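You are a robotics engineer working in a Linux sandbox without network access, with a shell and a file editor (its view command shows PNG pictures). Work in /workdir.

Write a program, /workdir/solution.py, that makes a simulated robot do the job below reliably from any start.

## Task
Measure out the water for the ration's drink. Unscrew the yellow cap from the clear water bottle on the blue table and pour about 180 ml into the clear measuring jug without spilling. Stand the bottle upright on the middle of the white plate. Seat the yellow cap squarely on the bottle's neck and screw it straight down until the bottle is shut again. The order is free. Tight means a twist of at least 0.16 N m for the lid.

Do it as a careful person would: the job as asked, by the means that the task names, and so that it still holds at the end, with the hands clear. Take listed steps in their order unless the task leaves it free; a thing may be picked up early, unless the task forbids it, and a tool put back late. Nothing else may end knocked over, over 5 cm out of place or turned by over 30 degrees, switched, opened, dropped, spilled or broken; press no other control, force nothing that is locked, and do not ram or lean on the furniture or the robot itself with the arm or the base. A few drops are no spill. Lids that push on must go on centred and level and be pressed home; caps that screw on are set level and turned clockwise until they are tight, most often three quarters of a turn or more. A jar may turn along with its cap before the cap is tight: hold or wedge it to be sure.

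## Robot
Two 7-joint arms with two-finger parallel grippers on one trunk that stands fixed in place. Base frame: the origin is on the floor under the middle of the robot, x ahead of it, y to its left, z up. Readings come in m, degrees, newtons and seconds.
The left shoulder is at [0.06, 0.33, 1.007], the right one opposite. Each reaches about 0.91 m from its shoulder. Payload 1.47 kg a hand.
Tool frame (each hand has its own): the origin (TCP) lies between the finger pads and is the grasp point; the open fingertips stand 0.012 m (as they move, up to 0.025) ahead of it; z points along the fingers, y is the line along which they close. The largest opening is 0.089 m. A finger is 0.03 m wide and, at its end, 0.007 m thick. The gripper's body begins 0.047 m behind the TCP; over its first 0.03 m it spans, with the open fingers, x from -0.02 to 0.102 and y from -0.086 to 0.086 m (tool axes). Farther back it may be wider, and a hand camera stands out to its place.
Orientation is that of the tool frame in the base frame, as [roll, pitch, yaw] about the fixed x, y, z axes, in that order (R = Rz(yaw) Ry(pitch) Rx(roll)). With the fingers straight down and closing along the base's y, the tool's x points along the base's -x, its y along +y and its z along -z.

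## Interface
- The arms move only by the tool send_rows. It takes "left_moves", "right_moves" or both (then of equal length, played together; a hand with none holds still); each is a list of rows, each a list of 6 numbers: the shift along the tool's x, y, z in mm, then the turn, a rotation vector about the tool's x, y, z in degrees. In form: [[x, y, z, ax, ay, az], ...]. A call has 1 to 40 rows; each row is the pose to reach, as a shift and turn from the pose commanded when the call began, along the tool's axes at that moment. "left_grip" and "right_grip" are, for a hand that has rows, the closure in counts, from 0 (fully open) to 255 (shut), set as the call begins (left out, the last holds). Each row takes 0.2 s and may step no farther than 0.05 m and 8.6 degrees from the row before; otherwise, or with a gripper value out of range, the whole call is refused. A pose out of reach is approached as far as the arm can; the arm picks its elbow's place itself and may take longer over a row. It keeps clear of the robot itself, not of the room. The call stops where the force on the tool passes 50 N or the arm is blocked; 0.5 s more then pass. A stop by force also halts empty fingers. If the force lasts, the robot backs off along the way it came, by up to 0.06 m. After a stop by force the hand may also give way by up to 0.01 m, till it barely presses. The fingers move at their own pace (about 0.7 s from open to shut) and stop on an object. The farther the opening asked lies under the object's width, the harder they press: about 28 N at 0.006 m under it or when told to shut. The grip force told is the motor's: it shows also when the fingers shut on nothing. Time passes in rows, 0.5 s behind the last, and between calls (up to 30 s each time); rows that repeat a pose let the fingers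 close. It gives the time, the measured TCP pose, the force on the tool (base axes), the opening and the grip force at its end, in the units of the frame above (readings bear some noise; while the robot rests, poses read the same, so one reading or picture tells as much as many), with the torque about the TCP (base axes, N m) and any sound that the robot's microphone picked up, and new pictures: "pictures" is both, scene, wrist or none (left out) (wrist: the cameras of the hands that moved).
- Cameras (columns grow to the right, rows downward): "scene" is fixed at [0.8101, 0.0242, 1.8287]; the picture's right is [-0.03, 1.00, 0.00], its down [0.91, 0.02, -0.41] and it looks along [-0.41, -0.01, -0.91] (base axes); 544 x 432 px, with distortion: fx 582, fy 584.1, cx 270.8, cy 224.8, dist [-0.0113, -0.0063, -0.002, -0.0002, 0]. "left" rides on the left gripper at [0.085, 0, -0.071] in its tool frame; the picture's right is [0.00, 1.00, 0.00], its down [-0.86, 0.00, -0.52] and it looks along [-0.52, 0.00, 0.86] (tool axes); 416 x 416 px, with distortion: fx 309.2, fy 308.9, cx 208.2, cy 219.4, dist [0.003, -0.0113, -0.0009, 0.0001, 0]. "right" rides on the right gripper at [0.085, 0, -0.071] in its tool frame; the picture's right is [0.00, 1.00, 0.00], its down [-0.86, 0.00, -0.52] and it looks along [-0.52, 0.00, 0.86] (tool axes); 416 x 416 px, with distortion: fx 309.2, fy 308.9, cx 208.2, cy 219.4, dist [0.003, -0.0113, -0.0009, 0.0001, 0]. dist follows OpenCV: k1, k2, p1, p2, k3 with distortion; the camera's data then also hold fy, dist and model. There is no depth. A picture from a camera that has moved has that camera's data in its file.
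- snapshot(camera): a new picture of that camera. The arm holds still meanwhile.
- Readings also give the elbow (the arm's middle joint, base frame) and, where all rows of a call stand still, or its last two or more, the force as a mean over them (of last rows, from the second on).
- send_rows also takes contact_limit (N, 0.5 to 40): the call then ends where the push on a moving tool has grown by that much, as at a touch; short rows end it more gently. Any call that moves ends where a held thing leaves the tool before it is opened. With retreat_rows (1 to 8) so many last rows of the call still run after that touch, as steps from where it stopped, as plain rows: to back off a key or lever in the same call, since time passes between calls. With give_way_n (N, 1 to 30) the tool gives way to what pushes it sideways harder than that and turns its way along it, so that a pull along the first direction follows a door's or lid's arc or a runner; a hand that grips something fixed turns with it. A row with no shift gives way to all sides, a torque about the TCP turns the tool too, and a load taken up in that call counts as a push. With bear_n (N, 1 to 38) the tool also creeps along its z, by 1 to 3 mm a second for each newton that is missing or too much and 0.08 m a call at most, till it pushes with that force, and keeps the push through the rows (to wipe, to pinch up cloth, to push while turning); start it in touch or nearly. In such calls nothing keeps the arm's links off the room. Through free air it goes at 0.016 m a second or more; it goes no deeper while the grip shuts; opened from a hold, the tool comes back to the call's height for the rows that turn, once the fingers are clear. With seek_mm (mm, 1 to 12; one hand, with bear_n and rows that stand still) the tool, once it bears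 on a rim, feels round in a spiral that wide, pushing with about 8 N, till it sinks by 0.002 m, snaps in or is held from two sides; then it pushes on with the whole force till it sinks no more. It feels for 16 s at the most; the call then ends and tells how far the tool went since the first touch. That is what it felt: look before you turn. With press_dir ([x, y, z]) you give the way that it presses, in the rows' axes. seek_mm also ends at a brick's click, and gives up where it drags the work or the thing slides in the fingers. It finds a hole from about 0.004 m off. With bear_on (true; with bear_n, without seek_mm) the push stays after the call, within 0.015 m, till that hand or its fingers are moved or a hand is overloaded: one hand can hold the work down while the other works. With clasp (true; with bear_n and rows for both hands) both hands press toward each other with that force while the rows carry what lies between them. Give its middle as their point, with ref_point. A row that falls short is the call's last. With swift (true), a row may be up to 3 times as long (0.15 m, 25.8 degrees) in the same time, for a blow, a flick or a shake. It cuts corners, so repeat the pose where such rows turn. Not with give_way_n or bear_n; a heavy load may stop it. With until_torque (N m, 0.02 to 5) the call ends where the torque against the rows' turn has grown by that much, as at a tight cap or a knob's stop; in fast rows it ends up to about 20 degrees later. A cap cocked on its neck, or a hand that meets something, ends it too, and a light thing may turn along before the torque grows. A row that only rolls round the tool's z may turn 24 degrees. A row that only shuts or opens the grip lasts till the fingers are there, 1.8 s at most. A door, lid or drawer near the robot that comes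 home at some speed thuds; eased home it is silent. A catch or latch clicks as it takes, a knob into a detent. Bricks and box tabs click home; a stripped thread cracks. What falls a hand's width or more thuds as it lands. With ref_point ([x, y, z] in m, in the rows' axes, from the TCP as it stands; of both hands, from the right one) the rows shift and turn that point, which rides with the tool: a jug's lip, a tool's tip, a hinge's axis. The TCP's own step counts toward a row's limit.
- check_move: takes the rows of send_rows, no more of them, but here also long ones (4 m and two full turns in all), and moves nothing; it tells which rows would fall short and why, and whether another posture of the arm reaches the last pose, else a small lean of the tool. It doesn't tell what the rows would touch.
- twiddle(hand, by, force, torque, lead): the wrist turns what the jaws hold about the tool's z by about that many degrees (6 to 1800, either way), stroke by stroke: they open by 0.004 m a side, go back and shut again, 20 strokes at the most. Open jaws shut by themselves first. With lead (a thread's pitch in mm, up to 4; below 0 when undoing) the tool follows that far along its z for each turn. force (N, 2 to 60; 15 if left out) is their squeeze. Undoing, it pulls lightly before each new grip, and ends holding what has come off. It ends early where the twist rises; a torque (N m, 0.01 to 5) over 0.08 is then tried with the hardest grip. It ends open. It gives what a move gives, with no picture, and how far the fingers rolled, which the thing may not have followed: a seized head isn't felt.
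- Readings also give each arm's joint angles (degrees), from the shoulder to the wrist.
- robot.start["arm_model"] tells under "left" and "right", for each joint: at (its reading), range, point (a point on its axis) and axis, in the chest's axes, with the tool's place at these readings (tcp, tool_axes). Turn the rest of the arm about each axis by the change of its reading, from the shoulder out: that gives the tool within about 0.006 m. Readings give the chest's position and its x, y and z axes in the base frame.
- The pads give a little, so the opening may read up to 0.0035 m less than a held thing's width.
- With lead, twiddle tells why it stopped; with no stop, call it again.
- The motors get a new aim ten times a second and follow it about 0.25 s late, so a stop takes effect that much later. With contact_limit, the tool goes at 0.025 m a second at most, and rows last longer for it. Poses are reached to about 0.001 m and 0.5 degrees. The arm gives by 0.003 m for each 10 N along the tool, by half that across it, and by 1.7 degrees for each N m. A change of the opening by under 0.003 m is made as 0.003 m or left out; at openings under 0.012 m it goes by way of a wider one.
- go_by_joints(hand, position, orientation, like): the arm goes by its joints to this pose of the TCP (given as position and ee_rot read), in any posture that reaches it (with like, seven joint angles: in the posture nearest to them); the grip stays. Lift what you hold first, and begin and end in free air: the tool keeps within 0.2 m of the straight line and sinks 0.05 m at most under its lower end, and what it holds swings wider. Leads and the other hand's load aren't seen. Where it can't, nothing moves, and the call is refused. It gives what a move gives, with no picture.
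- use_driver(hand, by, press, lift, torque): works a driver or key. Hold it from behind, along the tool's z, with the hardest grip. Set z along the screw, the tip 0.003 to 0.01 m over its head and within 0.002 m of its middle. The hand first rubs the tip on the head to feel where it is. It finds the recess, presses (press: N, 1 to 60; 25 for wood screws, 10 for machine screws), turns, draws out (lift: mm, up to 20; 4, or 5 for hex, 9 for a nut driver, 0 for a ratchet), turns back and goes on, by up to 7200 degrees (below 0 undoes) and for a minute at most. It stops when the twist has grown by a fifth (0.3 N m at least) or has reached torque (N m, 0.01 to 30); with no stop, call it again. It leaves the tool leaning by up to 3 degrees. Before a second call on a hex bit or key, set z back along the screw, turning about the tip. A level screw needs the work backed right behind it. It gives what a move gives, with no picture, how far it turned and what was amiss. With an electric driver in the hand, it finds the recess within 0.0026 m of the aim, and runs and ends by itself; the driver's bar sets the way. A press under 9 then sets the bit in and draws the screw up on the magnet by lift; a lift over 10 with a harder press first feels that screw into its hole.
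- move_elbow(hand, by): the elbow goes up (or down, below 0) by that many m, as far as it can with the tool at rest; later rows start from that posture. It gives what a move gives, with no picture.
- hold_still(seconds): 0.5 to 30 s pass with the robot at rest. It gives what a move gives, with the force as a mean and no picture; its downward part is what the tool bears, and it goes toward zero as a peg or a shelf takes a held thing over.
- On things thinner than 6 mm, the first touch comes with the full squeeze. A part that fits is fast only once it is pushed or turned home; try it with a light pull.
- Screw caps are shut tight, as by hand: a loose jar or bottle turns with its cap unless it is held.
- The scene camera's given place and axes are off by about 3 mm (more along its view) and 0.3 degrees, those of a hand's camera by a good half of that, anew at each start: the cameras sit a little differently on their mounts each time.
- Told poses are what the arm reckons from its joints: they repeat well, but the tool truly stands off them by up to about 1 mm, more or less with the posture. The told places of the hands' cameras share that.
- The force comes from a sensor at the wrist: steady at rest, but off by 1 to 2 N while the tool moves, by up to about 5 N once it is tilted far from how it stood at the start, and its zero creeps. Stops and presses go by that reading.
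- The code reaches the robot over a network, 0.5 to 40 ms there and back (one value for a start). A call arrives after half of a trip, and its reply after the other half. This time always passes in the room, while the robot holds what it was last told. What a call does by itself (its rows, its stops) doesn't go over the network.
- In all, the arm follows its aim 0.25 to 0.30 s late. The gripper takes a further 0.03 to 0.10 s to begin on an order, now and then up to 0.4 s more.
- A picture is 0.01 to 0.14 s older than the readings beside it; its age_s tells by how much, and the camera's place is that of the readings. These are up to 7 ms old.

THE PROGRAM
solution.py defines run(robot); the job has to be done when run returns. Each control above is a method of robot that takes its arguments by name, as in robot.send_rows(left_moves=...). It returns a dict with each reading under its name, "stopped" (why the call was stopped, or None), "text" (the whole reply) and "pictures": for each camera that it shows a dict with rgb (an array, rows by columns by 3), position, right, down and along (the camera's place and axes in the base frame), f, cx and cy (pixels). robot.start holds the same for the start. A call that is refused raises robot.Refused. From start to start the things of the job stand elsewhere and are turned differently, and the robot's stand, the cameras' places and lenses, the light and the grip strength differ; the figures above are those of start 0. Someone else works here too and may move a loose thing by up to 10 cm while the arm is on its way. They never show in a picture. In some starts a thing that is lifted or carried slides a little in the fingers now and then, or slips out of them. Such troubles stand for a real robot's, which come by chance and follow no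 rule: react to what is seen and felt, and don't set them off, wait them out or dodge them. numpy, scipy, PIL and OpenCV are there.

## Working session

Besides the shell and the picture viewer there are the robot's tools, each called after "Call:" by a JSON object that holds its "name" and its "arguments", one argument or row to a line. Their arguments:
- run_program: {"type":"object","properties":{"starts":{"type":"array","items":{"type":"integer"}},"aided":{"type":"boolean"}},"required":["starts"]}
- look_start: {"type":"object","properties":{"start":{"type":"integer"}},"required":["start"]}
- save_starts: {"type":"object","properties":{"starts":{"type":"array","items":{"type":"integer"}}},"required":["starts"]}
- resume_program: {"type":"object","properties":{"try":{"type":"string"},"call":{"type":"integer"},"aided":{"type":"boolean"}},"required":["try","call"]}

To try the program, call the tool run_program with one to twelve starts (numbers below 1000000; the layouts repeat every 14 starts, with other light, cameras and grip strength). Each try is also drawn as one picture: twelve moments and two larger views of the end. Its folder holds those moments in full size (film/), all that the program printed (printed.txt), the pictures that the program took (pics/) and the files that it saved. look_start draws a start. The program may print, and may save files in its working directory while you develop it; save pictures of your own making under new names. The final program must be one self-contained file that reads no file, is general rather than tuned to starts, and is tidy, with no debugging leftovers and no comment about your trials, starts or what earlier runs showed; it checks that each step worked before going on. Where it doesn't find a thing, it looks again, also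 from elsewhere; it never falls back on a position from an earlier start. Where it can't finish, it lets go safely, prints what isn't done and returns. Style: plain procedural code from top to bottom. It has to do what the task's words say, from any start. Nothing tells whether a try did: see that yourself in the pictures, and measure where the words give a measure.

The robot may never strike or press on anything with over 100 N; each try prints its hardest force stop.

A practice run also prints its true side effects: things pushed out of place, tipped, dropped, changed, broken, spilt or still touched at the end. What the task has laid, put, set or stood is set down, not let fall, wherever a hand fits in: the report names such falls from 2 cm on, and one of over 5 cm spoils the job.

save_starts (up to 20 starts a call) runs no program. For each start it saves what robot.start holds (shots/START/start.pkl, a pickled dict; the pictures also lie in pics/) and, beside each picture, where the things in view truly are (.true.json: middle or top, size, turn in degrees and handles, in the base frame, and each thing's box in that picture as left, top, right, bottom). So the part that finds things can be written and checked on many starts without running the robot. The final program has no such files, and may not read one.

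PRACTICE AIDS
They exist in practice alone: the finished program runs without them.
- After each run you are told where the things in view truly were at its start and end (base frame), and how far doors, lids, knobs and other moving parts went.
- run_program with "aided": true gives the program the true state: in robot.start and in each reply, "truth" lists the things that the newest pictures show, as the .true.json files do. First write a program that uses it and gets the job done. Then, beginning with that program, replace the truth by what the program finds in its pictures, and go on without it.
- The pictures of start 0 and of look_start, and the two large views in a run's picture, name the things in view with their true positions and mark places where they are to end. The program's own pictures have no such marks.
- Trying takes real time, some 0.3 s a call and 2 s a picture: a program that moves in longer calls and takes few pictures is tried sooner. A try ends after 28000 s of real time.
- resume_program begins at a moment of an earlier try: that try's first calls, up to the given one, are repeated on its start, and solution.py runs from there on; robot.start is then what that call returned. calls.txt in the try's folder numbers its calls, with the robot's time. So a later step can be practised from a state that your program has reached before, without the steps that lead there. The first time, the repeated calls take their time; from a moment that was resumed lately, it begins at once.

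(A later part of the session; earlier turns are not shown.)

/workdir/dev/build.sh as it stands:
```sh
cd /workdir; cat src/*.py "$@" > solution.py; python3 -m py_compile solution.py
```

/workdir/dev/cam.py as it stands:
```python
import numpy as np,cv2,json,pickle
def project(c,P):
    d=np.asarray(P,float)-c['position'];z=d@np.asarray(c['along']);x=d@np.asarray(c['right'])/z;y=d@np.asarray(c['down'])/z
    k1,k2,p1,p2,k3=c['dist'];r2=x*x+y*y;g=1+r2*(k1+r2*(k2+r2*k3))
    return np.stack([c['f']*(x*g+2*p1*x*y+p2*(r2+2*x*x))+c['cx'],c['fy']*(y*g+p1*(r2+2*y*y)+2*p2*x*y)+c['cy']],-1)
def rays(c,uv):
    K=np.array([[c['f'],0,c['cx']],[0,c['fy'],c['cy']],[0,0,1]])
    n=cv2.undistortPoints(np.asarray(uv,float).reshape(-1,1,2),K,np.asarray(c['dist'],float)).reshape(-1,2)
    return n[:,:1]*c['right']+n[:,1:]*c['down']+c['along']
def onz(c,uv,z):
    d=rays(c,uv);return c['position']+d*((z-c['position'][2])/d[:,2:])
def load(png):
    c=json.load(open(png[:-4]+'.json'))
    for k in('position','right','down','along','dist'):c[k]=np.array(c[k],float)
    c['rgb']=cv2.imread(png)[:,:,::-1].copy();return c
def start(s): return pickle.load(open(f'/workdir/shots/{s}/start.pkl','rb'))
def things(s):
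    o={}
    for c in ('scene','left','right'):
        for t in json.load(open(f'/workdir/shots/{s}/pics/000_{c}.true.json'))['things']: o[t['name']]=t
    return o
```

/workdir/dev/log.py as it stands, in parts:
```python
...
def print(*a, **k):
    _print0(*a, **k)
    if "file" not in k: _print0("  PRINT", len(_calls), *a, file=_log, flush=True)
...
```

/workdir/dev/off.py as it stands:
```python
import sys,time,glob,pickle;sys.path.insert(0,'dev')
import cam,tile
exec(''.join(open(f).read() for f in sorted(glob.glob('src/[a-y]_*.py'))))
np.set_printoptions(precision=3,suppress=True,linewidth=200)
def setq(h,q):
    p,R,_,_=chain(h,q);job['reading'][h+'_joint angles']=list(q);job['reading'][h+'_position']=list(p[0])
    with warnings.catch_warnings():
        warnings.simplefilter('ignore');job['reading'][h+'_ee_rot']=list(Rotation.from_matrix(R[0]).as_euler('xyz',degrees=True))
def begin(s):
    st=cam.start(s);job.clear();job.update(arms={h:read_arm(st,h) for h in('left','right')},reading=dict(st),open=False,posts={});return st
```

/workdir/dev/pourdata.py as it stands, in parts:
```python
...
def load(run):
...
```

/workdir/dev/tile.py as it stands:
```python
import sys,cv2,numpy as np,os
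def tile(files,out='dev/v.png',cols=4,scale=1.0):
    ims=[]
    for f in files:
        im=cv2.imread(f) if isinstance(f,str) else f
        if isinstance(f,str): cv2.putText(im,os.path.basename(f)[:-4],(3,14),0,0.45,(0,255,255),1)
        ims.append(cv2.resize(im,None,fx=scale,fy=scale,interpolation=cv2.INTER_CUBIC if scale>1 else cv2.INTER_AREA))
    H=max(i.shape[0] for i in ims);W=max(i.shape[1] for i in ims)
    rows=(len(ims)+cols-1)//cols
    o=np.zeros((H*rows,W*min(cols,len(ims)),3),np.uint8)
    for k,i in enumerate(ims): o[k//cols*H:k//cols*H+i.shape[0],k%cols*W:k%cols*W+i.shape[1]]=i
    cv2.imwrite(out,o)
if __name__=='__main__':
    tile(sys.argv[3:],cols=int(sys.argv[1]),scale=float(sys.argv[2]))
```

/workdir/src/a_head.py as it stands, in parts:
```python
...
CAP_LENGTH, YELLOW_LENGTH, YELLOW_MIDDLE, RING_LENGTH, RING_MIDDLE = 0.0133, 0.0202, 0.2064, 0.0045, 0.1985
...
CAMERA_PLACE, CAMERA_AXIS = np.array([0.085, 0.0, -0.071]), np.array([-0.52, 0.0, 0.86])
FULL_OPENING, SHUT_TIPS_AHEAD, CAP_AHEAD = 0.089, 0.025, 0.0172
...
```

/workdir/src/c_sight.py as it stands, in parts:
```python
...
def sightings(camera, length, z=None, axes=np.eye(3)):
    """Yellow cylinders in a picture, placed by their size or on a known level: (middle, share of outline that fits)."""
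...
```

```bash
cd /workdir; sh dev/build.sh; awk 'length>120' solution.py; grep -nE 'LOG|truth|pickle|open\(|start [0-9]|TODO|debug' solution.py; python3 -m pyflakes solution.py 2>&1 | head; wc -l solution.py
```

```text
python3.13: No module named pyflakes
1200 solution.py
```

Call:
{"name": "run_program", "arguments": {
  "starts": [2002,2003,2004,2005,2006,2007,2008],
  "aided": false
}}

```text
start 2002: the program ran to its end; ended at 434 s after 238 calls; force stops 0; side effects: none; picture: runs/051_start2002/film.png
truly, at the start (base frame, m): water bottle middle [0.52, -0.004, 0.856], turned 85.0 degrees; measuring jug middle [0.545, 0.195, 0.822], turned -82.0 degrees; side plate middle [0.644, -0.185, 0.76], turned -137.0 degrees; lid middle [0.52, -0.004, 0.96], turned 85.0 degrees
truly, at the end (base frame, m): water bottle middle [0.643, -0.185, 0.863], turned 29.0 degrees; measuring jug middle [0.545, 0.195, 0.822], turned -82.0 degrees; side plate middle [0.644, -0.185, 0.76], turned -137.0 degrees; lid middle [0.643, -0.185, 0.966], turned -140.0 degrees
truly, parts that move: dial turns from 0 (shut) to 355 (open) degrees: 0 at the start, 0 to 0 on the way, 0 at the end; kitchen scale tare button slides from 0 (shut) to 2 (open) mm: -0 at the start, -0 to -0 on the way, -0 at the end
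By the bottle's weight, the jug holds 175 ml.
Trouble: the cap did not sink onto the neck.
Trouble: the cap did not sink onto the neck.
The water is measured out, and the shut bottle stands on the plate.

start 2003: the program ran to its end; ended at 363 s after 218 calls; force stops 0; side effects: none; picture: runs/051_start2003/film.png
truly, at the start (base frame, m): water bottle middle [0.359, -0.219, 0.856], turned -111.0 degrees; measuring jug middle [0.509, -0.004, 0.822], turned 15.0 degrees; side plate middle [0.33, -0.627, 0.76], turned 132.0 degrees; lid middle [0.359, -0.219, 0.96], turned -111.0 degrees; dial middle [0.68, -0.1, 0.798], turned to 0.0 degrees (shut 0.0, open 355.0); kitchen timer middle [0.68, -0.1, 0.767], turned -90.0 degrees
truly, at the end (base frame, m): water bottle middle [0.33, -0.631, 0.863], turned -153.0 degrees; measuring jug middle [0.509, -0.004, 0.822], turned 15.0 degrees; side plate middle [0.33, -0.627, 0.76], turned 132.0 degrees; lid middle [0.33, -0.631, 0.966], turned 25.0 degrees
truly, parts that move: dial turns from 0 (shut) to 355 (open) degrees: 0 at the start, 0 to 0 on the way, 0 at the end; kitchen scale tare button slides from 0 (shut) to 2 (open) mm: -0 at the start, -0 to -0 on the way, -0 at the end
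By the bottle's weight, the jug holds 178 ml.
The water is measured out, and the shut bottle stands on the plate.

start 2004: the program ran to its end; ended at 370 s after 224 calls; force stops 0; side effects: none; picture: runs/051_start2004/film.png
truly, at the start (base frame, m): water bottle middle [0.443, -0.014, 0.856], turned -136.0 degrees; measuring jug middle [0.425, 0.318, 0.822], turned -84.0 degrees; side plate middle [0.749, -0.243, 0.76], turned 143.0 degrees; lid middle [0.443, -0.014, 0.96], turned -136.0 degrees
truly, at the end (base frame, m): water bottle middle [0.749, -0.244, 0.863], turned -165.0 degrees; measuring jug middle [0.425, 0.318, 0.822], turned -84.0 degrees; side plate middle [0.749, -0.243, 0.76], turned 143.0 degrees; lid middle [0.749, -0.244, 0.966], turned 137.0 degrees
truly, parts that move: dial turns from 0 (shut) to 355 (open) degrees: 0 at the start, 0 to 0 on the way, 0 at the end; kitchen scale tare button slides from 0 (shut) to 2 (open) mm: -0 at the start, -0 to -0 on the way, -0 at the end
By the bottle's weight, the jug holds 179 ml.
The water is measured out, and the shut bottle stands on the plate.

start 2005: the program ran to its end; ended at 415 s after 240 calls; force stops 0; side effects: none; picture: runs/051_start2005/film.png
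truly, at the start (base frame, m): water bottle middle [0.729, -0.121, 0.856], turned 125.0 degrees; measuring jug middle [0.431, 0.252, 0.822], turned -119.0 degrees; side plate middle [0.787, -0.319, 0.76], turned -21.0 degrees; lid middle [0.729, -0.121, 0.96], turned 125.0 degrees
truly, at the end (base frame, m): water bottle middle [0.788, -0.321, 0.863], turned 106.0 degrees; measuring jug middle [0.431, 0.252, 0.822], turned -119.0 degrees; side plate middle [0.787, -0.319, 0.76], turned -21.0 degrees; lid middle [0.788, -0.321, 0.966], turned 34.0 degrees
truly, parts that move: dial turns from 0 (shut) to 355 (open) degrees: 0 at the start, 0 to 0 on the way, 0 at the end; kitchen scale tare button slides from 0 (shut) to 2 (open) mm: -0 at the start, -0 to -0 on the way, -0 at the end
By the bottle's weight, the jug holds 182 ml.
The water is measured out, and the shut bottle stands on the plate.

start 2006: the program ran to its end; ended at 357 s after 216 calls; force stops 0; side effects: none; picture: runs/051_start2006/film.png
truly, at the start (base frame, m): water bottle middle [0.59, 0.045, 0.856], turned -149.0 degrees; measuring jug middle [0.434, 0.315, 0.822], turned -11.0 degrees; side plate middle [0.735, -0.231, 0.76], turned -131.0 degrees; lid middle [0.59, 0.045, 0.96], turned -149.0 degrees
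truly, at the end (base frame, m): water bottle middle [0.734, -0.23, 0.863], turned 174.0 degrees; measuring jug middle [0.434, 0.315, 0.822], turned -11.0 degrees; side plate middle [0.735, -0.231, 0.76], turned -131.0 degrees; lid middle [0.734, -0.23, 0.966], turned -83.0 degrees
truly, parts that move: dial turns from 0 (shut) to 355 (open) degrees: 0 at the start, 0 to 0 on the way, 0 at the end; kitchen scale tare button slides from 0 (shut) to 2 (open) mm: -0 at the start, -0 to -0 on the way, -0 at the end
By the bottle's weight, the jug holds 167 ml.
The water is measured out, and the shut bottle stands on the plate.

start 2007: the program ran to its end; ended at 378 s after 228 calls; force stops 0; side effects: none; picture: runs/051_start2007/film.png
truly, at the start (base frame, m): water bottle middle [0.559, -0.066, 0.856], turned 42.0 degrees; measuring jug middle [0.504, 0.232, 0.822], turned -165.0 degrees; side plate middle [0.842, -0.325, 0.76], turned 17.0 degrees; lid middle [0.559, -0.066, 0.96], turned 42.0 degrees
truly, at the end (base frame, m): water bottle middle [0.844, -0.324, 0.863], turned -15.0 degrees; measuring jug middle [0.504, 0.232, 0.822], turned -165.0 degrees; side plate middle [0.842, -0.325, 0.76], turned 17.0 degrees; lid middle [0.844, -0.324, 0.966], turned 116.0 degrees
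truly, parts that move: dial turns from 0 (shut) to 355 (open) degrees: 0 at the start, 0 to 0 on the way, 0 at the end
By the bottle's weight, the jug holds 184 ml.
The water is measured out, and the shut bottle stands on the plate.

start 2008: the program ran to its end; ended at 432 s after 258 calls; force stops 0; side effects: none; picture: runs/051_start2008/film.png
truly, at the start (base frame, m): water bottle middle [0.402, -0.421, 0.856], turned 132.0 degrees; measuring jug middle [0.513, -0.041, 0.822], turned -38.0 degrees; side plate middle [0.319, -0.669, 0.76], turned 138.0 degrees; lid middle [0.402, -0.421, 0.96], turned 132.0 degrees
truly, at the end (base frame, m): water bottle middle [0.324, -0.67, 0.863], turned 112.0 degrees; measuring jug middle [0.513, -0.041, 0.822], turned -38.0 degrees; side plate middle [0.319, -0.669, 0.76], turned 138.0 degrees; lid middle [0.324, -0.67, 0.966], turned -127.0 degrees
truly, parts that move: dial turns from 0 (shut) to 355 (open) degrees: 0 at the start, 0 to 0 on the way, 0 at the end; kitchen scale tare button slides from 0 (shut) to 2 (open) mm: -0 at the start, -0 to -0 on the way, -0 at the end
By the bottle's weight, the jug holds 183 ml.
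The water is measured out, and the shut bottle stands on the plate.
```

View /workdir/runs/051_start2002/film.png

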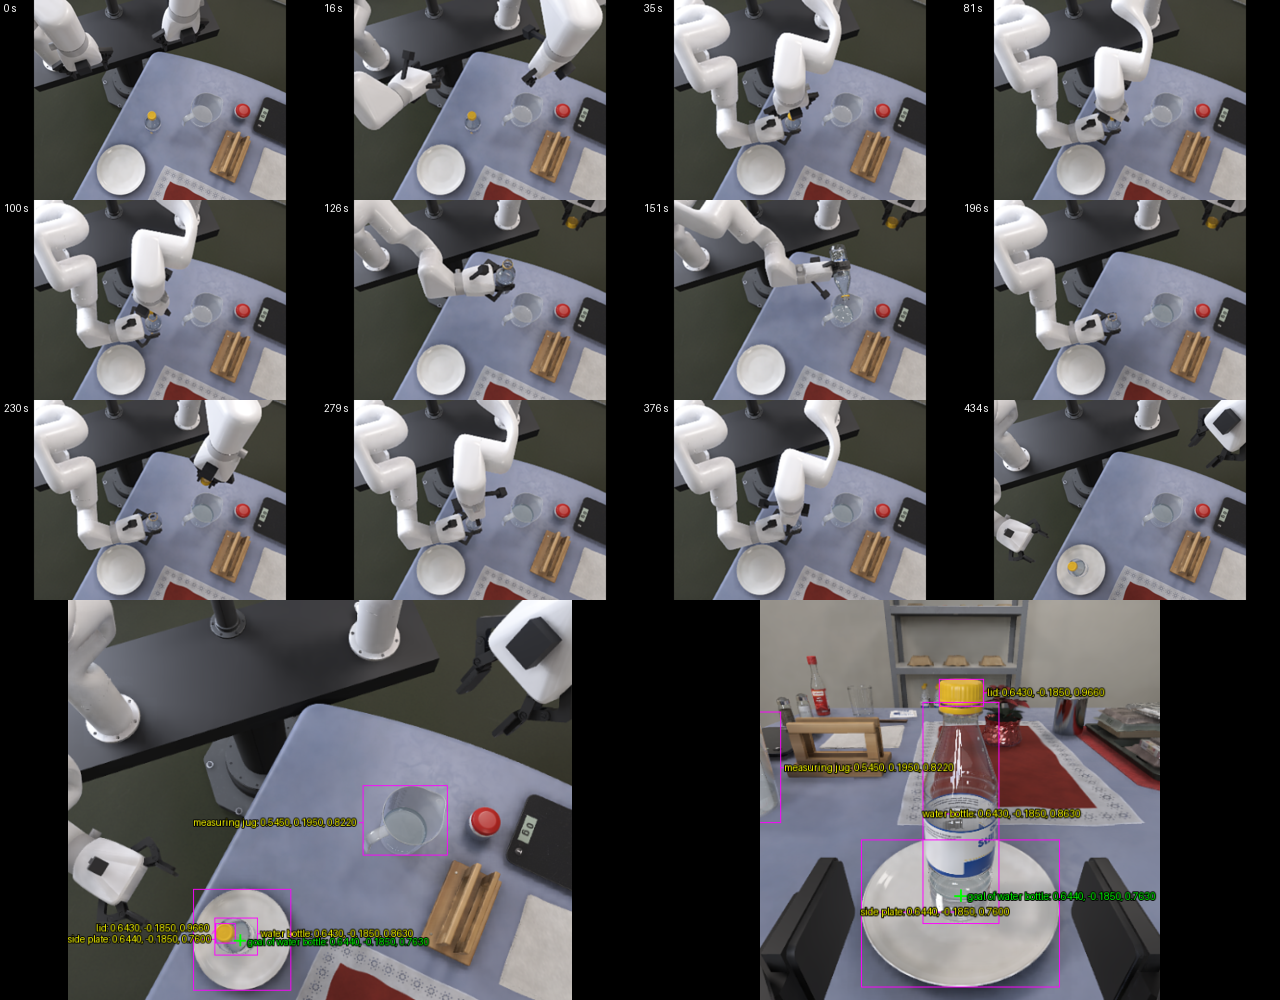

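```bash
cd /workdir; ls runs/051_start2002 runs/051_start2002/pics | tr '\n' ' '; sed -n '150,225p' runs/051_start2002/calls.txt | cut -c1-260
```

```text
runs/051_start2002: calls.txt film film.png pics printed.txt solution.py  runs/051_start2002/pics: 000_left.json 000_left.png 000_right.json 000_right.png 000_scene.json 000_scene.png 001_scene.json 001_scene.png 002_right.json 002_right.png 003_left.json 003_left.png 005_right.json 005_right.png 007_left.json 007_left.png 011_left.json 011_left.png 020_right.json 020_right.png 021_left.json 021_left.png 022_left.json 022_left.png 025_right.json 025_right.png 026_left.json 026_left.png 027_scene.json 027_scene.png 028_left.json 028_left.png 030_right.json 030_right.png 032_right.json 032_right.png 040_left.json 040_left.png 043_left.json 043_left.png 094_left.json 094_left.png 101_left.json 101_left.png 104_left.json 104_left.png 105_left.json 105_left.png 146_right.json 146_right.png 148_right.json 148_right.png 188_left.json 188_left.png 190_left.json 190_left.png 191_left.json 191_left.png 204_left.json 204_left.png 207_left.json 207_left.png 208_left.json 208_left.png 220_left.json 220_left.png 223_left.json 223_left.png 224_left.json 224_left.png 265_left.json 265_left.png 271_right.json 271_right.png 272_right.json 272_right.png 150 217.9 s send_rows
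151 218.9 s hold_still
152 219.6 s send_rows
153 221.1 s send_rows
154 221.9 s send_rows
155 222.9 s hold_still
156 224.4 s send_rows
157 225.4 s hold_still
158 226.1 s send_rows
159 227.6 s send_rows
160 230.0 s go_by_joints
161 231.8 s go_by_joints
162 233.3 s send_rows
163 233.3 s snapshot
164 238.8 s send_rows
165 238.8 s snapshot
166 238.9 s snapshot
167 240.4 s send_rows
168 244.6 s send_rows
169 261.7 s send_rows
170 263.1 s send_rows
171 264.4 s send_rows
172 266.2 s go_by_joints
173 268.2 s go_by_joints
174 269.8 s go_by_joints
175 271.7 s go_by_joints
176 273.2 s send_rows
177 273.2 s snapshot
178 278.6 s send_rows
179 278.6 s snapshot
180 278.8 s snapshot
181 280.3 s send_rows
182 284.6 s send_rows
183 301.7 s send_rows
184 303.1 s send_rows
185 304.6 s send_rows
186 306.5 s go_by_joints
187 308.3 s go_by_joints
188 310.6 s go_by_joints
189 311.9 s go_by_joints
190 313.7 s send_rows
191 313.7 s snapshot
192 319.1 s send_rows
193 319.2 s snapshot
194 319.3 s snapshot
195 320.9 s send_rows
196 325.7 s send_rows
197 342.8 s send_rows
198 345.1 s send_rows
199 345.9 s send_rows
200 346.7 s send_rows
201 348.0 s send_rows
202 349.1 s send_rows
203 375.7 s twiddle
204 377.0 s send_rows
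205 377.9 s send_rows
206 379.5 s send_rows
207 380.4 s send_rows
208 383.5 s send_rows
209 384.2 s send_rows
210 385.8 s send_rows
211 386.9 s send_rows
212 388.0 s send_rows
213 389.5 s send_rows
214 390.3 s send_rows
215 391.8 s send_rows
216 393.7 s go_by_joints
217 394.9 s go_by_joints
218 396.6 s send_rows
219 401.8 s send_rows
220 402.7 s send_rows
221 407.2 s send_rows
222 407.9 s send_rows
223 410.0 s go_by_joints
224 411.1 s go_by_joints
225 412.2 s go_by_joints
```

```bash
cd /workdir; P=runs/051_start2002/pics; python3 dev/tile.py 4 1.0 $P/094_left.png $P/188_left.png $P/190_left.png $P/191_left.png $P/105_left.png $P/204_left.png $P/207_left.png $P/208_left.png $P/043_left.png $P/220_left.png $P/223_left.png $P/224_left.png; cat dev/peek.py; cp solution.py dev/final_v2.py
```

```text
def run(robot):
    job.update(robot=robot, reading=robot.start)
    for c in ("right", "left", "scene"):
        r = robot.snapshot(camera=c)
        for t in r["truth"]:
            if t["name"] in ("water bottle", "lid"):
                h = HOLDER if t["name"] == "water bottle" else CAPPER
                p, R = pose(h)
                print(c, t["name"], t["centre"], "tilt", t["tilt"], "in tool", np.round(1000 * R.T @ (np.array(t["centre"]) - p), 1), "holder", np.round(1000 * pose(HOLDER)[1].T @ (np.array(t["centre"]) - pose(HOLDER)[0]), 1))
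    print({k: v for k, v in robot.start.items() if k.startswith(("right", "left")) or k == "stopped"})
```

View /workdir/dev/v.png

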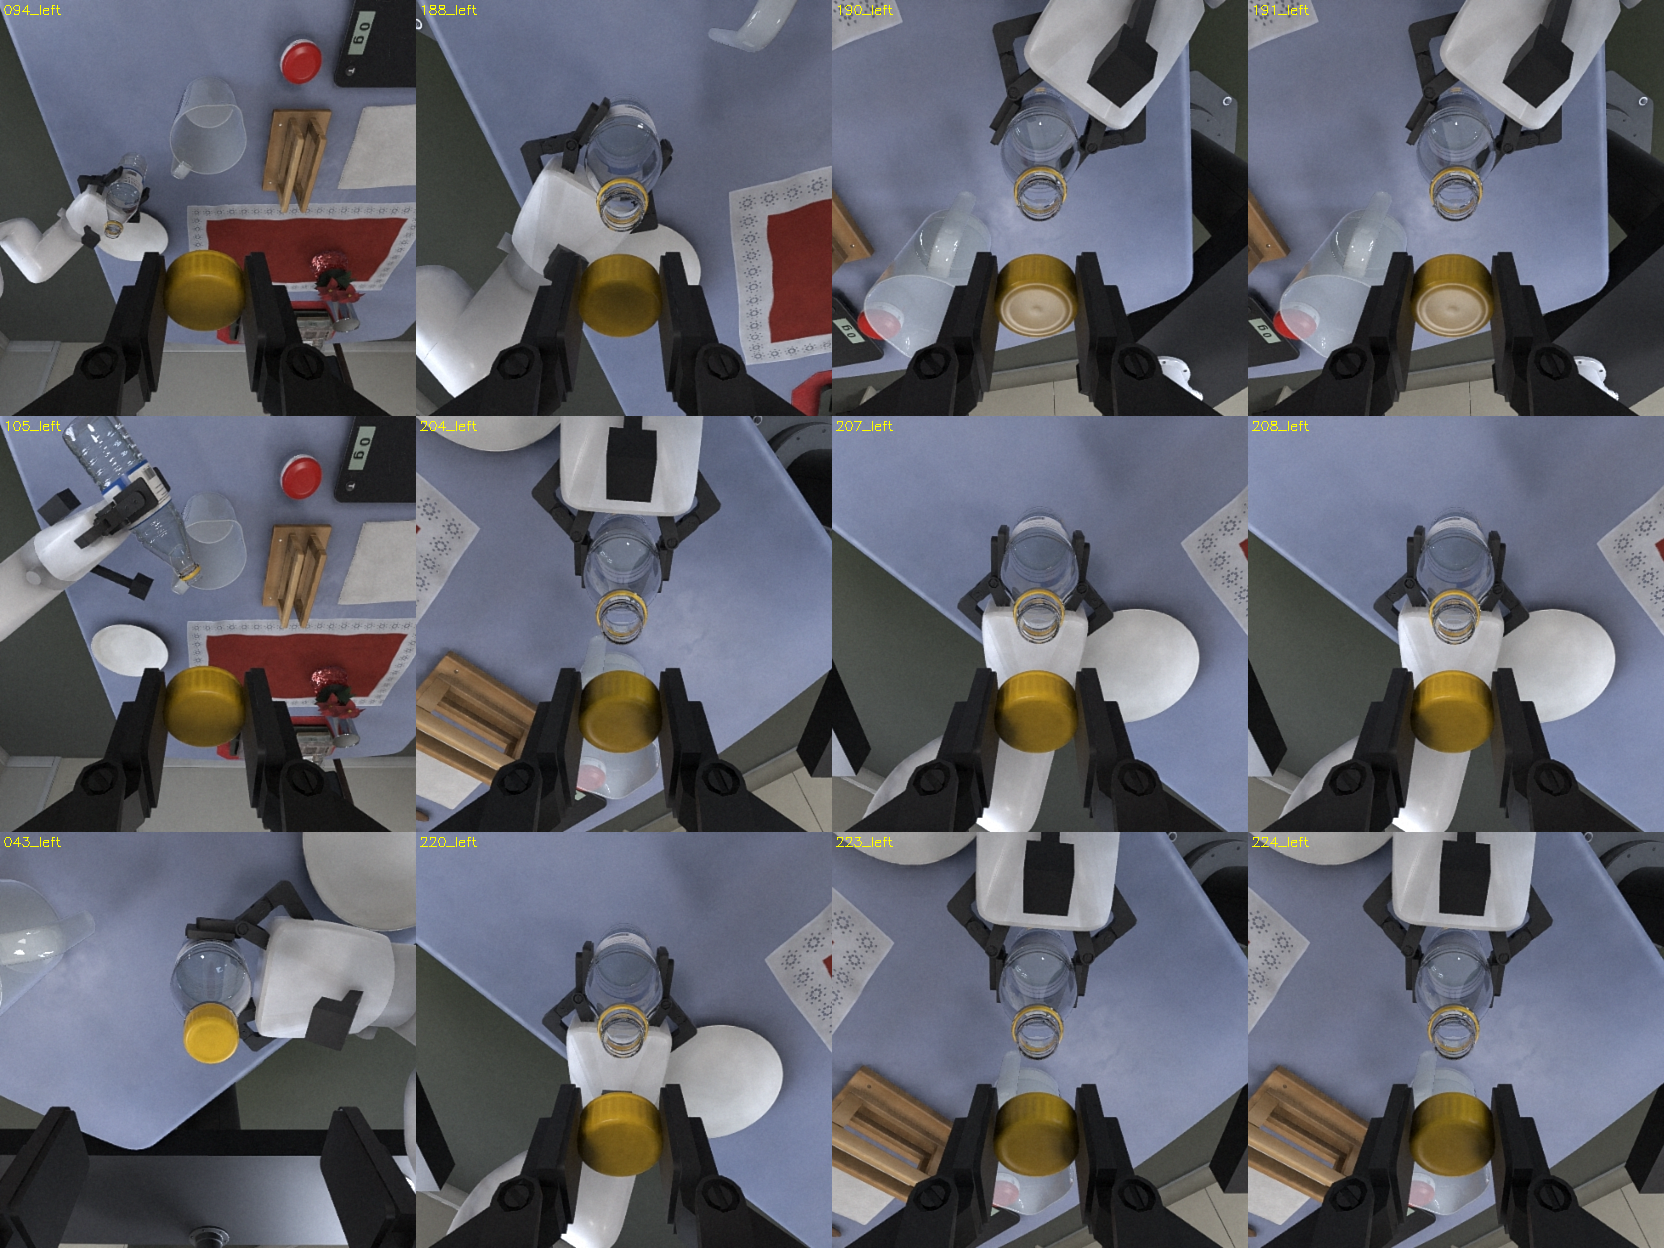

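```bash
cd /workdir; sh dev/build.sh dev/peek.py; python3 - <<'EOF'
exec(open('dev/off.py').read())
begin(0)
for n in ('094','105','188','190','191','204','207','208','220','223','224'):
    c=cam.load(f'runs/051_start2002/pics/{n}_left.png')
    # tool from camera
    C=np.column_stack([c['right'],c['down'],c['along']]); T=np.column_stack([[0,1,0],[-0.8575,0,-0.5145],[-0.5145,0,0.8575]])
    tool=C@T.T; place=c['position']-tool@CAMERA_PLACE
    ways=[(tool.T@(m-c['position']),q) for m,q in sightings(c,CAP_LENGTH) if np.linalg.norm(m-place)<0.04]
    print(n,[(round(1000*(CAP_AHEAD - CAMERA_PLACE[2] + CAMERA_PLACE[0] * w[2] / w[0]),1),round(q,2)) for w,q in ways],[(m.round(4),round(q,2)) for m,q in sightings(c,RING_LENGTH,0.7495+RING_MIDDLE) if q>0.5])
EOF
```

```text
094 [(np.float64(1.5), np.float64(0.56))] [(array([ 0.525, -0.003,  0.948]), np.float64(0.81))]
105 [(np.float64(1.5), np.float64(0.52))] [(array([0.526, 0.196, 0.948]), np.float64(0.58))]
188 [(np.float64(3.7), np.float64(0.96))] [(array([ 0.523, -0.002,  0.948]), np.float64(1.0)), (array([ 0.537, -0.019,  0.948]), np.float64(0.52))]
190 [(np.float64(4.3), np.float64(0.73))] [(array([0.524, 0.002, 0.948]), np.float64(1.0))]
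191 [(np.float64(4.3), np.float64(0.69))] [(array([0.524, 0.002, 0.948]), np.float64(1.0))]
204 [(np.float64(3.9), np.float64(0.83))] [(array([0.525, 0.001, 0.948]), np.float64(1.0))]
207 [(np.float64(3.9), np.float64(0.85))] [(array([ 0.522, -0.001,  0.948]), np.float64(1.0))]
208 [(np.float64(3.9), np.float64(0.88))] [(array([ 0.522, -0.002,  0.948]), np.float64(1.0))]
220 [(np.float64(7.1), np.float64(0.85))] [(array([ 0.522, -0.002,  0.948]), np.float64(1.0))]
223 [(np.float64(7.3), np.float64(0.88))] [(array([0.525, 0.001, 0.948]), np.float64(1.0))]
224 [(np.float64(7.3), np.float64(0.9))] [(array([0.525, 0.001, 0.948]), np.float64(1.0))]
```

Call:
{"name": "resume_program", "arguments": {
  "try": "051_start2002",
  "call": 168,
  "aided": true
}}

```text
start 2002: the program ran to its end; ended at 245 s after 3 calls; force stops 0; side effects: water bottle is still touched; water bottle/cap is still touched; picture: runs/052_start2002/film.png
truly, at the start (base frame, m): water bottle middle [0.52, -0.004, 0.856], turned 85.0 degrees; measuring jug middle [0.545, 0.195, 0.822], turned -82.0 degrees; side plate middle [0.644, -0.185, 0.76], turned -137.0 degrees; lid middle [0.52, -0.004, 0.96], turned 85.0 degrees
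truly, at the end (base frame, m): water bottle middle [0.523, 0.0, 0.857], turned 71.0 degrees; measuring jug middle [0.545, 0.195, 0.822], turned -82.0 degrees; side plate middle [0.644, -0.185, 0.76], turned -137.0 degrees; lid middle [0.524, 0.0, 0.963], turned -161.0 degrees; pouch stand middle [0.743, 0.261, 0.8], turned 135.0 degrees; dial middle [0.587, 0.375, 0.798], turned to 0.0 degrees (shut 0.0, open 355.0); kitchen timer middle [0.587, 0.375, 0.767], turned -45.0 degrees
truly, parts that move: dial turns from 0 (shut) to 355 (open) degrees: 0 at the start, 0 to 0 on the way, 0 at the end; kitchen scale tare button slides from 0 (shut) to 2 (open) mm: -0 at the start, -0 to -0 on the way, -0 at the end
right water bottle [0.523, 0.0, 0.857] tilt 0 in tool [19.1  0.2 -3. ] holder [19.1  0.2 -3. ]
right lid [0.524, 0.0, 0.963] tilt 0 in tool [-0.3 -0.3 14.3] holder [125.1   1.   -3.1]
left water bottle [0.524, 0.0, 0.857] tilt 0 in tool [19.1  1.2 -2.9] holder [19.1  1.2 -2.9]
left lid [0.524, 0.0, 0.963] tilt 0 in tool [-0.3 -0.3 14.3] holder [125.1   1.   -3.1]
scene water bottle [0.523, 0.0, 0.857] tilt 0 in tool [19.1  0.2 -3. ] holder [19.1  0.2 -3. ]
scene lid [0.524, 0.0, 0.963] tilt 0 in tool [-0.3 -0.3 14.3] holder [125.1   1.   -3.1]
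{'stopped': "stopped in row 19 (left hand): the force on the tool changed by as much as was asked; the commanded pose now lies on the row's line, as far along as the tool got", 'left_position': [0.5239, -0.0004, 0.9773], 'left_ee_rot': [-179.9, 0.1, -59.9], 'left_contact_force': [-0.7, 0.9, 0.7], 'left_moment': [-0.08, -0.15, -0.02], 'left_opening': 0.0312, 'left_finger_force': 27.4, 'left_joint angles': [26.2, 19.3, 11.1, 90.7, -4.0, 70.4, -21.8], 'left_elbow': [0.186, 0.257, 1.266], 'right_position': [0.523, 0.003, 0.8379], 'right_ee_rot': [-127.5, -89.9, 33.6], 'right_contact_force': [-1.5, 1.5, 1.1], 'right_moment': [0.13, 0.03, -0.09], 'right_opening': 0.0584, 'right_finger_force': 27.7, 'right_joint angles': [44.8, 47.1, -35.6, 119.8, 120.6, 104.1, -151.7], 'right_elbow': [0.254, -0.1802, 1.1748], "left joints allow a turn about the tool's z of": [160.0, -200.0]}
```

Call:
{"name": "resume_program", "arguments": {
  "try": "051_start2002",
  "call": 169,
  "aided": true
}}

```text
start 2002: the program ran to its end; ended at 262 s after 3 calls; force stops 0; side effects: water bottle is still touched; water bottle/cap is still touched; picture: runs/053_start2002/film.png
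truly, at the start (base frame, m): water bottle middle [0.52, -0.004, 0.856], turned 85.0 degrees; measuring jug middle [0.545, 0.195, 0.822], turned -82.0 degrees; side plate middle [0.644, -0.185, 0.76], turned -137.0 degrees; lid middle [0.52, -0.004, 0.96], turned 85.0 degrees
truly, at the end (base frame, m): water bottle middle [0.523, -0.001, 0.857], turned 71.0 degrees; measuring jug middle [0.545, 0.195, 0.822], turned -82.0 degrees; side plate middle [0.644, -0.185, 0.76], turned -137.0 degrees; lid middle [0.522, -0.001, 0.963], turned -161.0 degrees; pouch stand middle [0.743, 0.261, 0.8], turned 135.0 degrees; dial middle [0.587, 0.375, 0.798], turned to 0.0 degrees (shut 0.0, open 355.0); kitchen timer middle [0.587, 0.375, 0.767], turned -45.0 degrees
truly, parts that move: dial turns from 0 (shut) to 355 (open) degrees: 0 at the start, 0 to 0 on the way, 0 at the end
right water bottle [0.523, -0.001, 0.857] tilt 1 in tool [19.2  0.4 -3.2] holder [19.2  0.4 -3.2]
right lid [0.522, -0.001, 0.963] tilt 1 in tool [-0.   0.3 14.4] holder [ 1.252e+02  1.000e-01 -3.700e+00]
left water bottle [0.523, -0.001, 0.857] tilt 1 in tool [19.2  0.4 -3.2] holder [19.2  0.4 -3.2]
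left lid [0.522, -0.001, 0.963] tilt 1 in tool [-0.   0.3 14.4] holder [ 1.252e+02  1.000e-01 -3.700e+00]
scene water bottle [0.523, -0.001, 0.857] tilt 1 in tool [19.2  0.4 -3.2] holder [19.2  0.4 -3.2]
scene lid [0.522, -0.001, 0.963] tilt 1 in tool [-0.   0.3 14.4] holder [ 1.252e+02  1.000e-01 -3.700e+00]
{'stopped': None, 'left_position': [0.5221, -0.0008, 0.9774], 'left_ee_rot': [-179.5, -0.5, -58.9], 'left_contact_force': [3.7, 0.2, 9.0], 'left_mean force': [-0.2, 0.72, 8.11], 'left_moment': [0.03, -0.16, -0.03], 'left_opening': 0.0312, 'left_finger_force': 28.0, 'left_joint angles': [26.1, 18.5, 11.3, 92.0, -4.1, 69.2, -20.6], 'left_elbow': [0.1829, 0.258, 1.2691], 'right_position': [0.5229, 0.0022, 0.8378], 'right_ee_rot': [118.1, -89.6, 148.1], 'right_contact_force': [-4.2, 0.5, 2.1], 'right_mean force': [-1.32, 1.24, 0.87], 'right_moment': [-0.06, -0.35, -0.09], 'right_opening': 0.0588, 'right_finger_force': 28.1, 'right_joint angles': [44.9, 47.0, -35.7, 119.9, 120.4, 104.1, -152.3], 'right_elbow': [0.2539, -0.1802, 1.175], "left joints allow a turn about the tool's z of": [160.0, -200.0]}
```

Call:
{"name": "resume_program", "arguments": {
  "try": "051_start2002",
  "call": 183,
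  "aided": true
}}

```text
start 2002: the program ran to its end; ended at 302 s after 3 calls; force stops 0; side effects: water bottle is still touched; water bottle/cap is still touched; picture: runs/054_start2002/film.png
truly, at the start (base frame, m): water bottle middle [0.52, -0.004, 0.856], turned 85.0 degrees; measuring jug middle [0.545, 0.195, 0.822], turned -82.0 degrees; side plate middle [0.644, -0.185, 0.76], turned -137.0 degrees; lid middle [0.52, -0.004, 0.96], turned 85.0 degrees
truly, at the end (base frame, m): water bottle middle [0.523, -0.001, 0.857], turned 71.0 degrees; measuring jug middle [0.545, 0.195, 0.822], turned -82.0 degrees; side plate middle [0.644, -0.185, 0.76], turned -137.0 degrees; lid middle [0.522, -0.001, 0.963], turned -11.0 degrees; pouch stand middle [0.743, 0.261, 0.8], turned 135.0 degrees; dial middle [0.587, 0.375, 0.798], turned to 0.0 degrees (shut 0.0, open 355.0); kitchen timer middle [0.587, 0.375, 0.767], turned -45.0 degrees
truly, parts that move: dial turns from 0 (shut) to 355 (open) degrees: 0 at the start, 0 to 0 on the way, 0 at the end
right water bottle [0.523, -0.001, 0.857] tilt 0 in tool [19.3  0.3 -3.1] holder [19.3  0.3 -3.1]
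right lid [0.522, -0.001, 0.963] tilt 0 in tool [ 0.  -0.9 14.4] holder [125.3  -0.4  -3.4]
left water bottle [0.523, -0.001, 0.857] tilt 0 in tool [19.3  0.3 -3.1] holder [19.3  0.3 -3.1]
left lid [0.522, -0.001, 0.963] tilt 0 in tool [ 0.  -0.9 14.4] holder [125.3  -0.4  -3.4]
scene water bottle [0.523, -0.001, 0.857] tilt 0 in tool [19.3  0.3 -3.1] holder [19.3  0.3 -3.1]
scene lid [0.522, -0.001, 0.963] tilt 0 in tool [ 0.  -0.9 14.4] holder [125.3  -0.4  -3.4]
{'stopped': None, 'left_position': [0.5228, -0.001, 0.9774], 'left_ee_rot': [179.6, 0.1, 90.3], 'left_contact_force': [2.1, 1.0, 9.1], 'left_mean force': [-0.41, 0.72, 8.04], 'left_moment': [-0.04, -0.15, -0.02], 'left_opening': 0.0312, 'left_finger_force': 28.0, 'left_joint angles': [45.1, 18.9, -11.3, 91.4, 3.8, 69.7, 123.4], 'left_elbow': [0.1689, 0.236, 1.2681], 'right_position': [0.523, 0.0021, 0.8377], 'right_ee_rot': [126.8, -89.8, 139.2], 'right_contact_force': [-3.1, -0.1, 1.1], 'right_mean force': [-1.2, 1.44, 0.66], 'right_moment': [0.04, -0.19, -0.14], 'right_opening': 0.0588, 'right_finger_force': 28.1, 'right_joint angles': [44.6, 47.0, -35.5, 119.8, 120.4, 104.0, -152.2], 'right_elbow': [0.2549, -0.1812, 1.176], "left joints allow a turn about the tool's z of": [310.0, -50.0]}
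```

Call:
{"name": "resume_program", "arguments": {
  "try": "051_start2002",
  "call": 197,
  "aided": true
}}

```text
start 2002: the program ran to its end; ended at 342 s after 3 calls; force stops 0; side effects: water bottle is still touched; water bottle/cap is still touched; picture: runs/055_start2002/film.png
truly, at the start (base frame, m): water bottle middle [0.52, -0.004, 0.856], turned 85.0 degrees; measuring jug middle [0.545, 0.195, 0.822], turned -82.0 degrees; side plate middle [0.644, -0.185, 0.76], turned -137.0 degrees; lid middle [0.52, -0.004, 0.96], turned 85.0 degrees
truly, at the end (base frame, m): water bottle middle [0.524, 0.001, 0.857], turned 71.0 degrees; measuring jug middle [0.545, 0.195, 0.822], turned -82.0 degrees; side plate middle [0.644, -0.185, 0.76], turned -137.0 degrees; lid middle [0.525, 0.003, 0.963], turned 168.0 degrees; pouch stand middle [0.743, 0.261, 0.8], turned 135.0 degrees; dial middle [0.587, 0.375, 0.798], turned to 0.0 degrees (shut 0.0, open 355.0); kitchen timer middle [0.587, 0.375, 0.767], turned -45.0 degrees
truly, parts that move: dial turns from 0 (shut) to 355 (open) degrees: 0 at the start, 0 to 0 on the way, 0 at the end
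right water bottle [0.524, 0.001, 0.857] tilt 1 in tool [19.   0.  -3.3] holder [19.   0.  -3.3]
right lid [0.525, 0.003, 0.963] tilt 1 in tool [-0.2  0.7  6.7] holder [125.1  -0.   -3.1]
left water bottle [0.524, 0.001, 0.857] tilt 1 in tool [19.   0.  -3.3] holder [19.   0.  -3.3]
left lid [0.525, 0.003, 0.963] tilt 1 in tool [-0.2  0.7  6.7] holder [125.1  -0.   -3.1]
scene water bottle [0.524, 0.001, 0.857] tilt 1 in tool [19.   0.  -3.3] holder [19.   0.  -3.3]
scene lid [0.525, 0.003, 0.963] tilt 1 in tool [-0.2  0.7  6.7] holder [125.1  -0.   -3.1]
{'stopped': None, 'left_position': [0.5257, 0.0029, 0.9697], 'left_ee_rot': [179.8, -0.7, -90.2], 'left_contact_force': [-4.0, -5.2, 8.8], 'left_mean force': [-0.34, 0.27, 7.9], 'left_moment': [-0.23, 0.11, 0.02], 'left_opening': 0.0308, 'left_finger_force': 28.0, 'left_joint angles': [22.3, 19.5, 14.9, 92.1, -4.5, 68.9, -52.2], 'left_elbow': [0.1899, 0.262, 1.2661], 'right_position': [0.524, 0.004, 0.8379], 'right_ee_rot': [-153.2, -88.9, 59.2], 'right_contact_force': [1.0, 5.1, 0.2], 'right_mean force': [-1.17, 1.4, 0.66], 'right_moment': [-0.42, 0.25, -0.14], 'right_opening': 0.0584, 'right_finger_force': 27.9, 'right_joint angles': [44.9, 46.4, -35.5, 119.8, 120.1, 102.7, -151.1], 'right_elbow': [0.2529, -0.1812, 1.178], "left joints allow a turn about the tool's z of": [130.0, -230.0]}
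```

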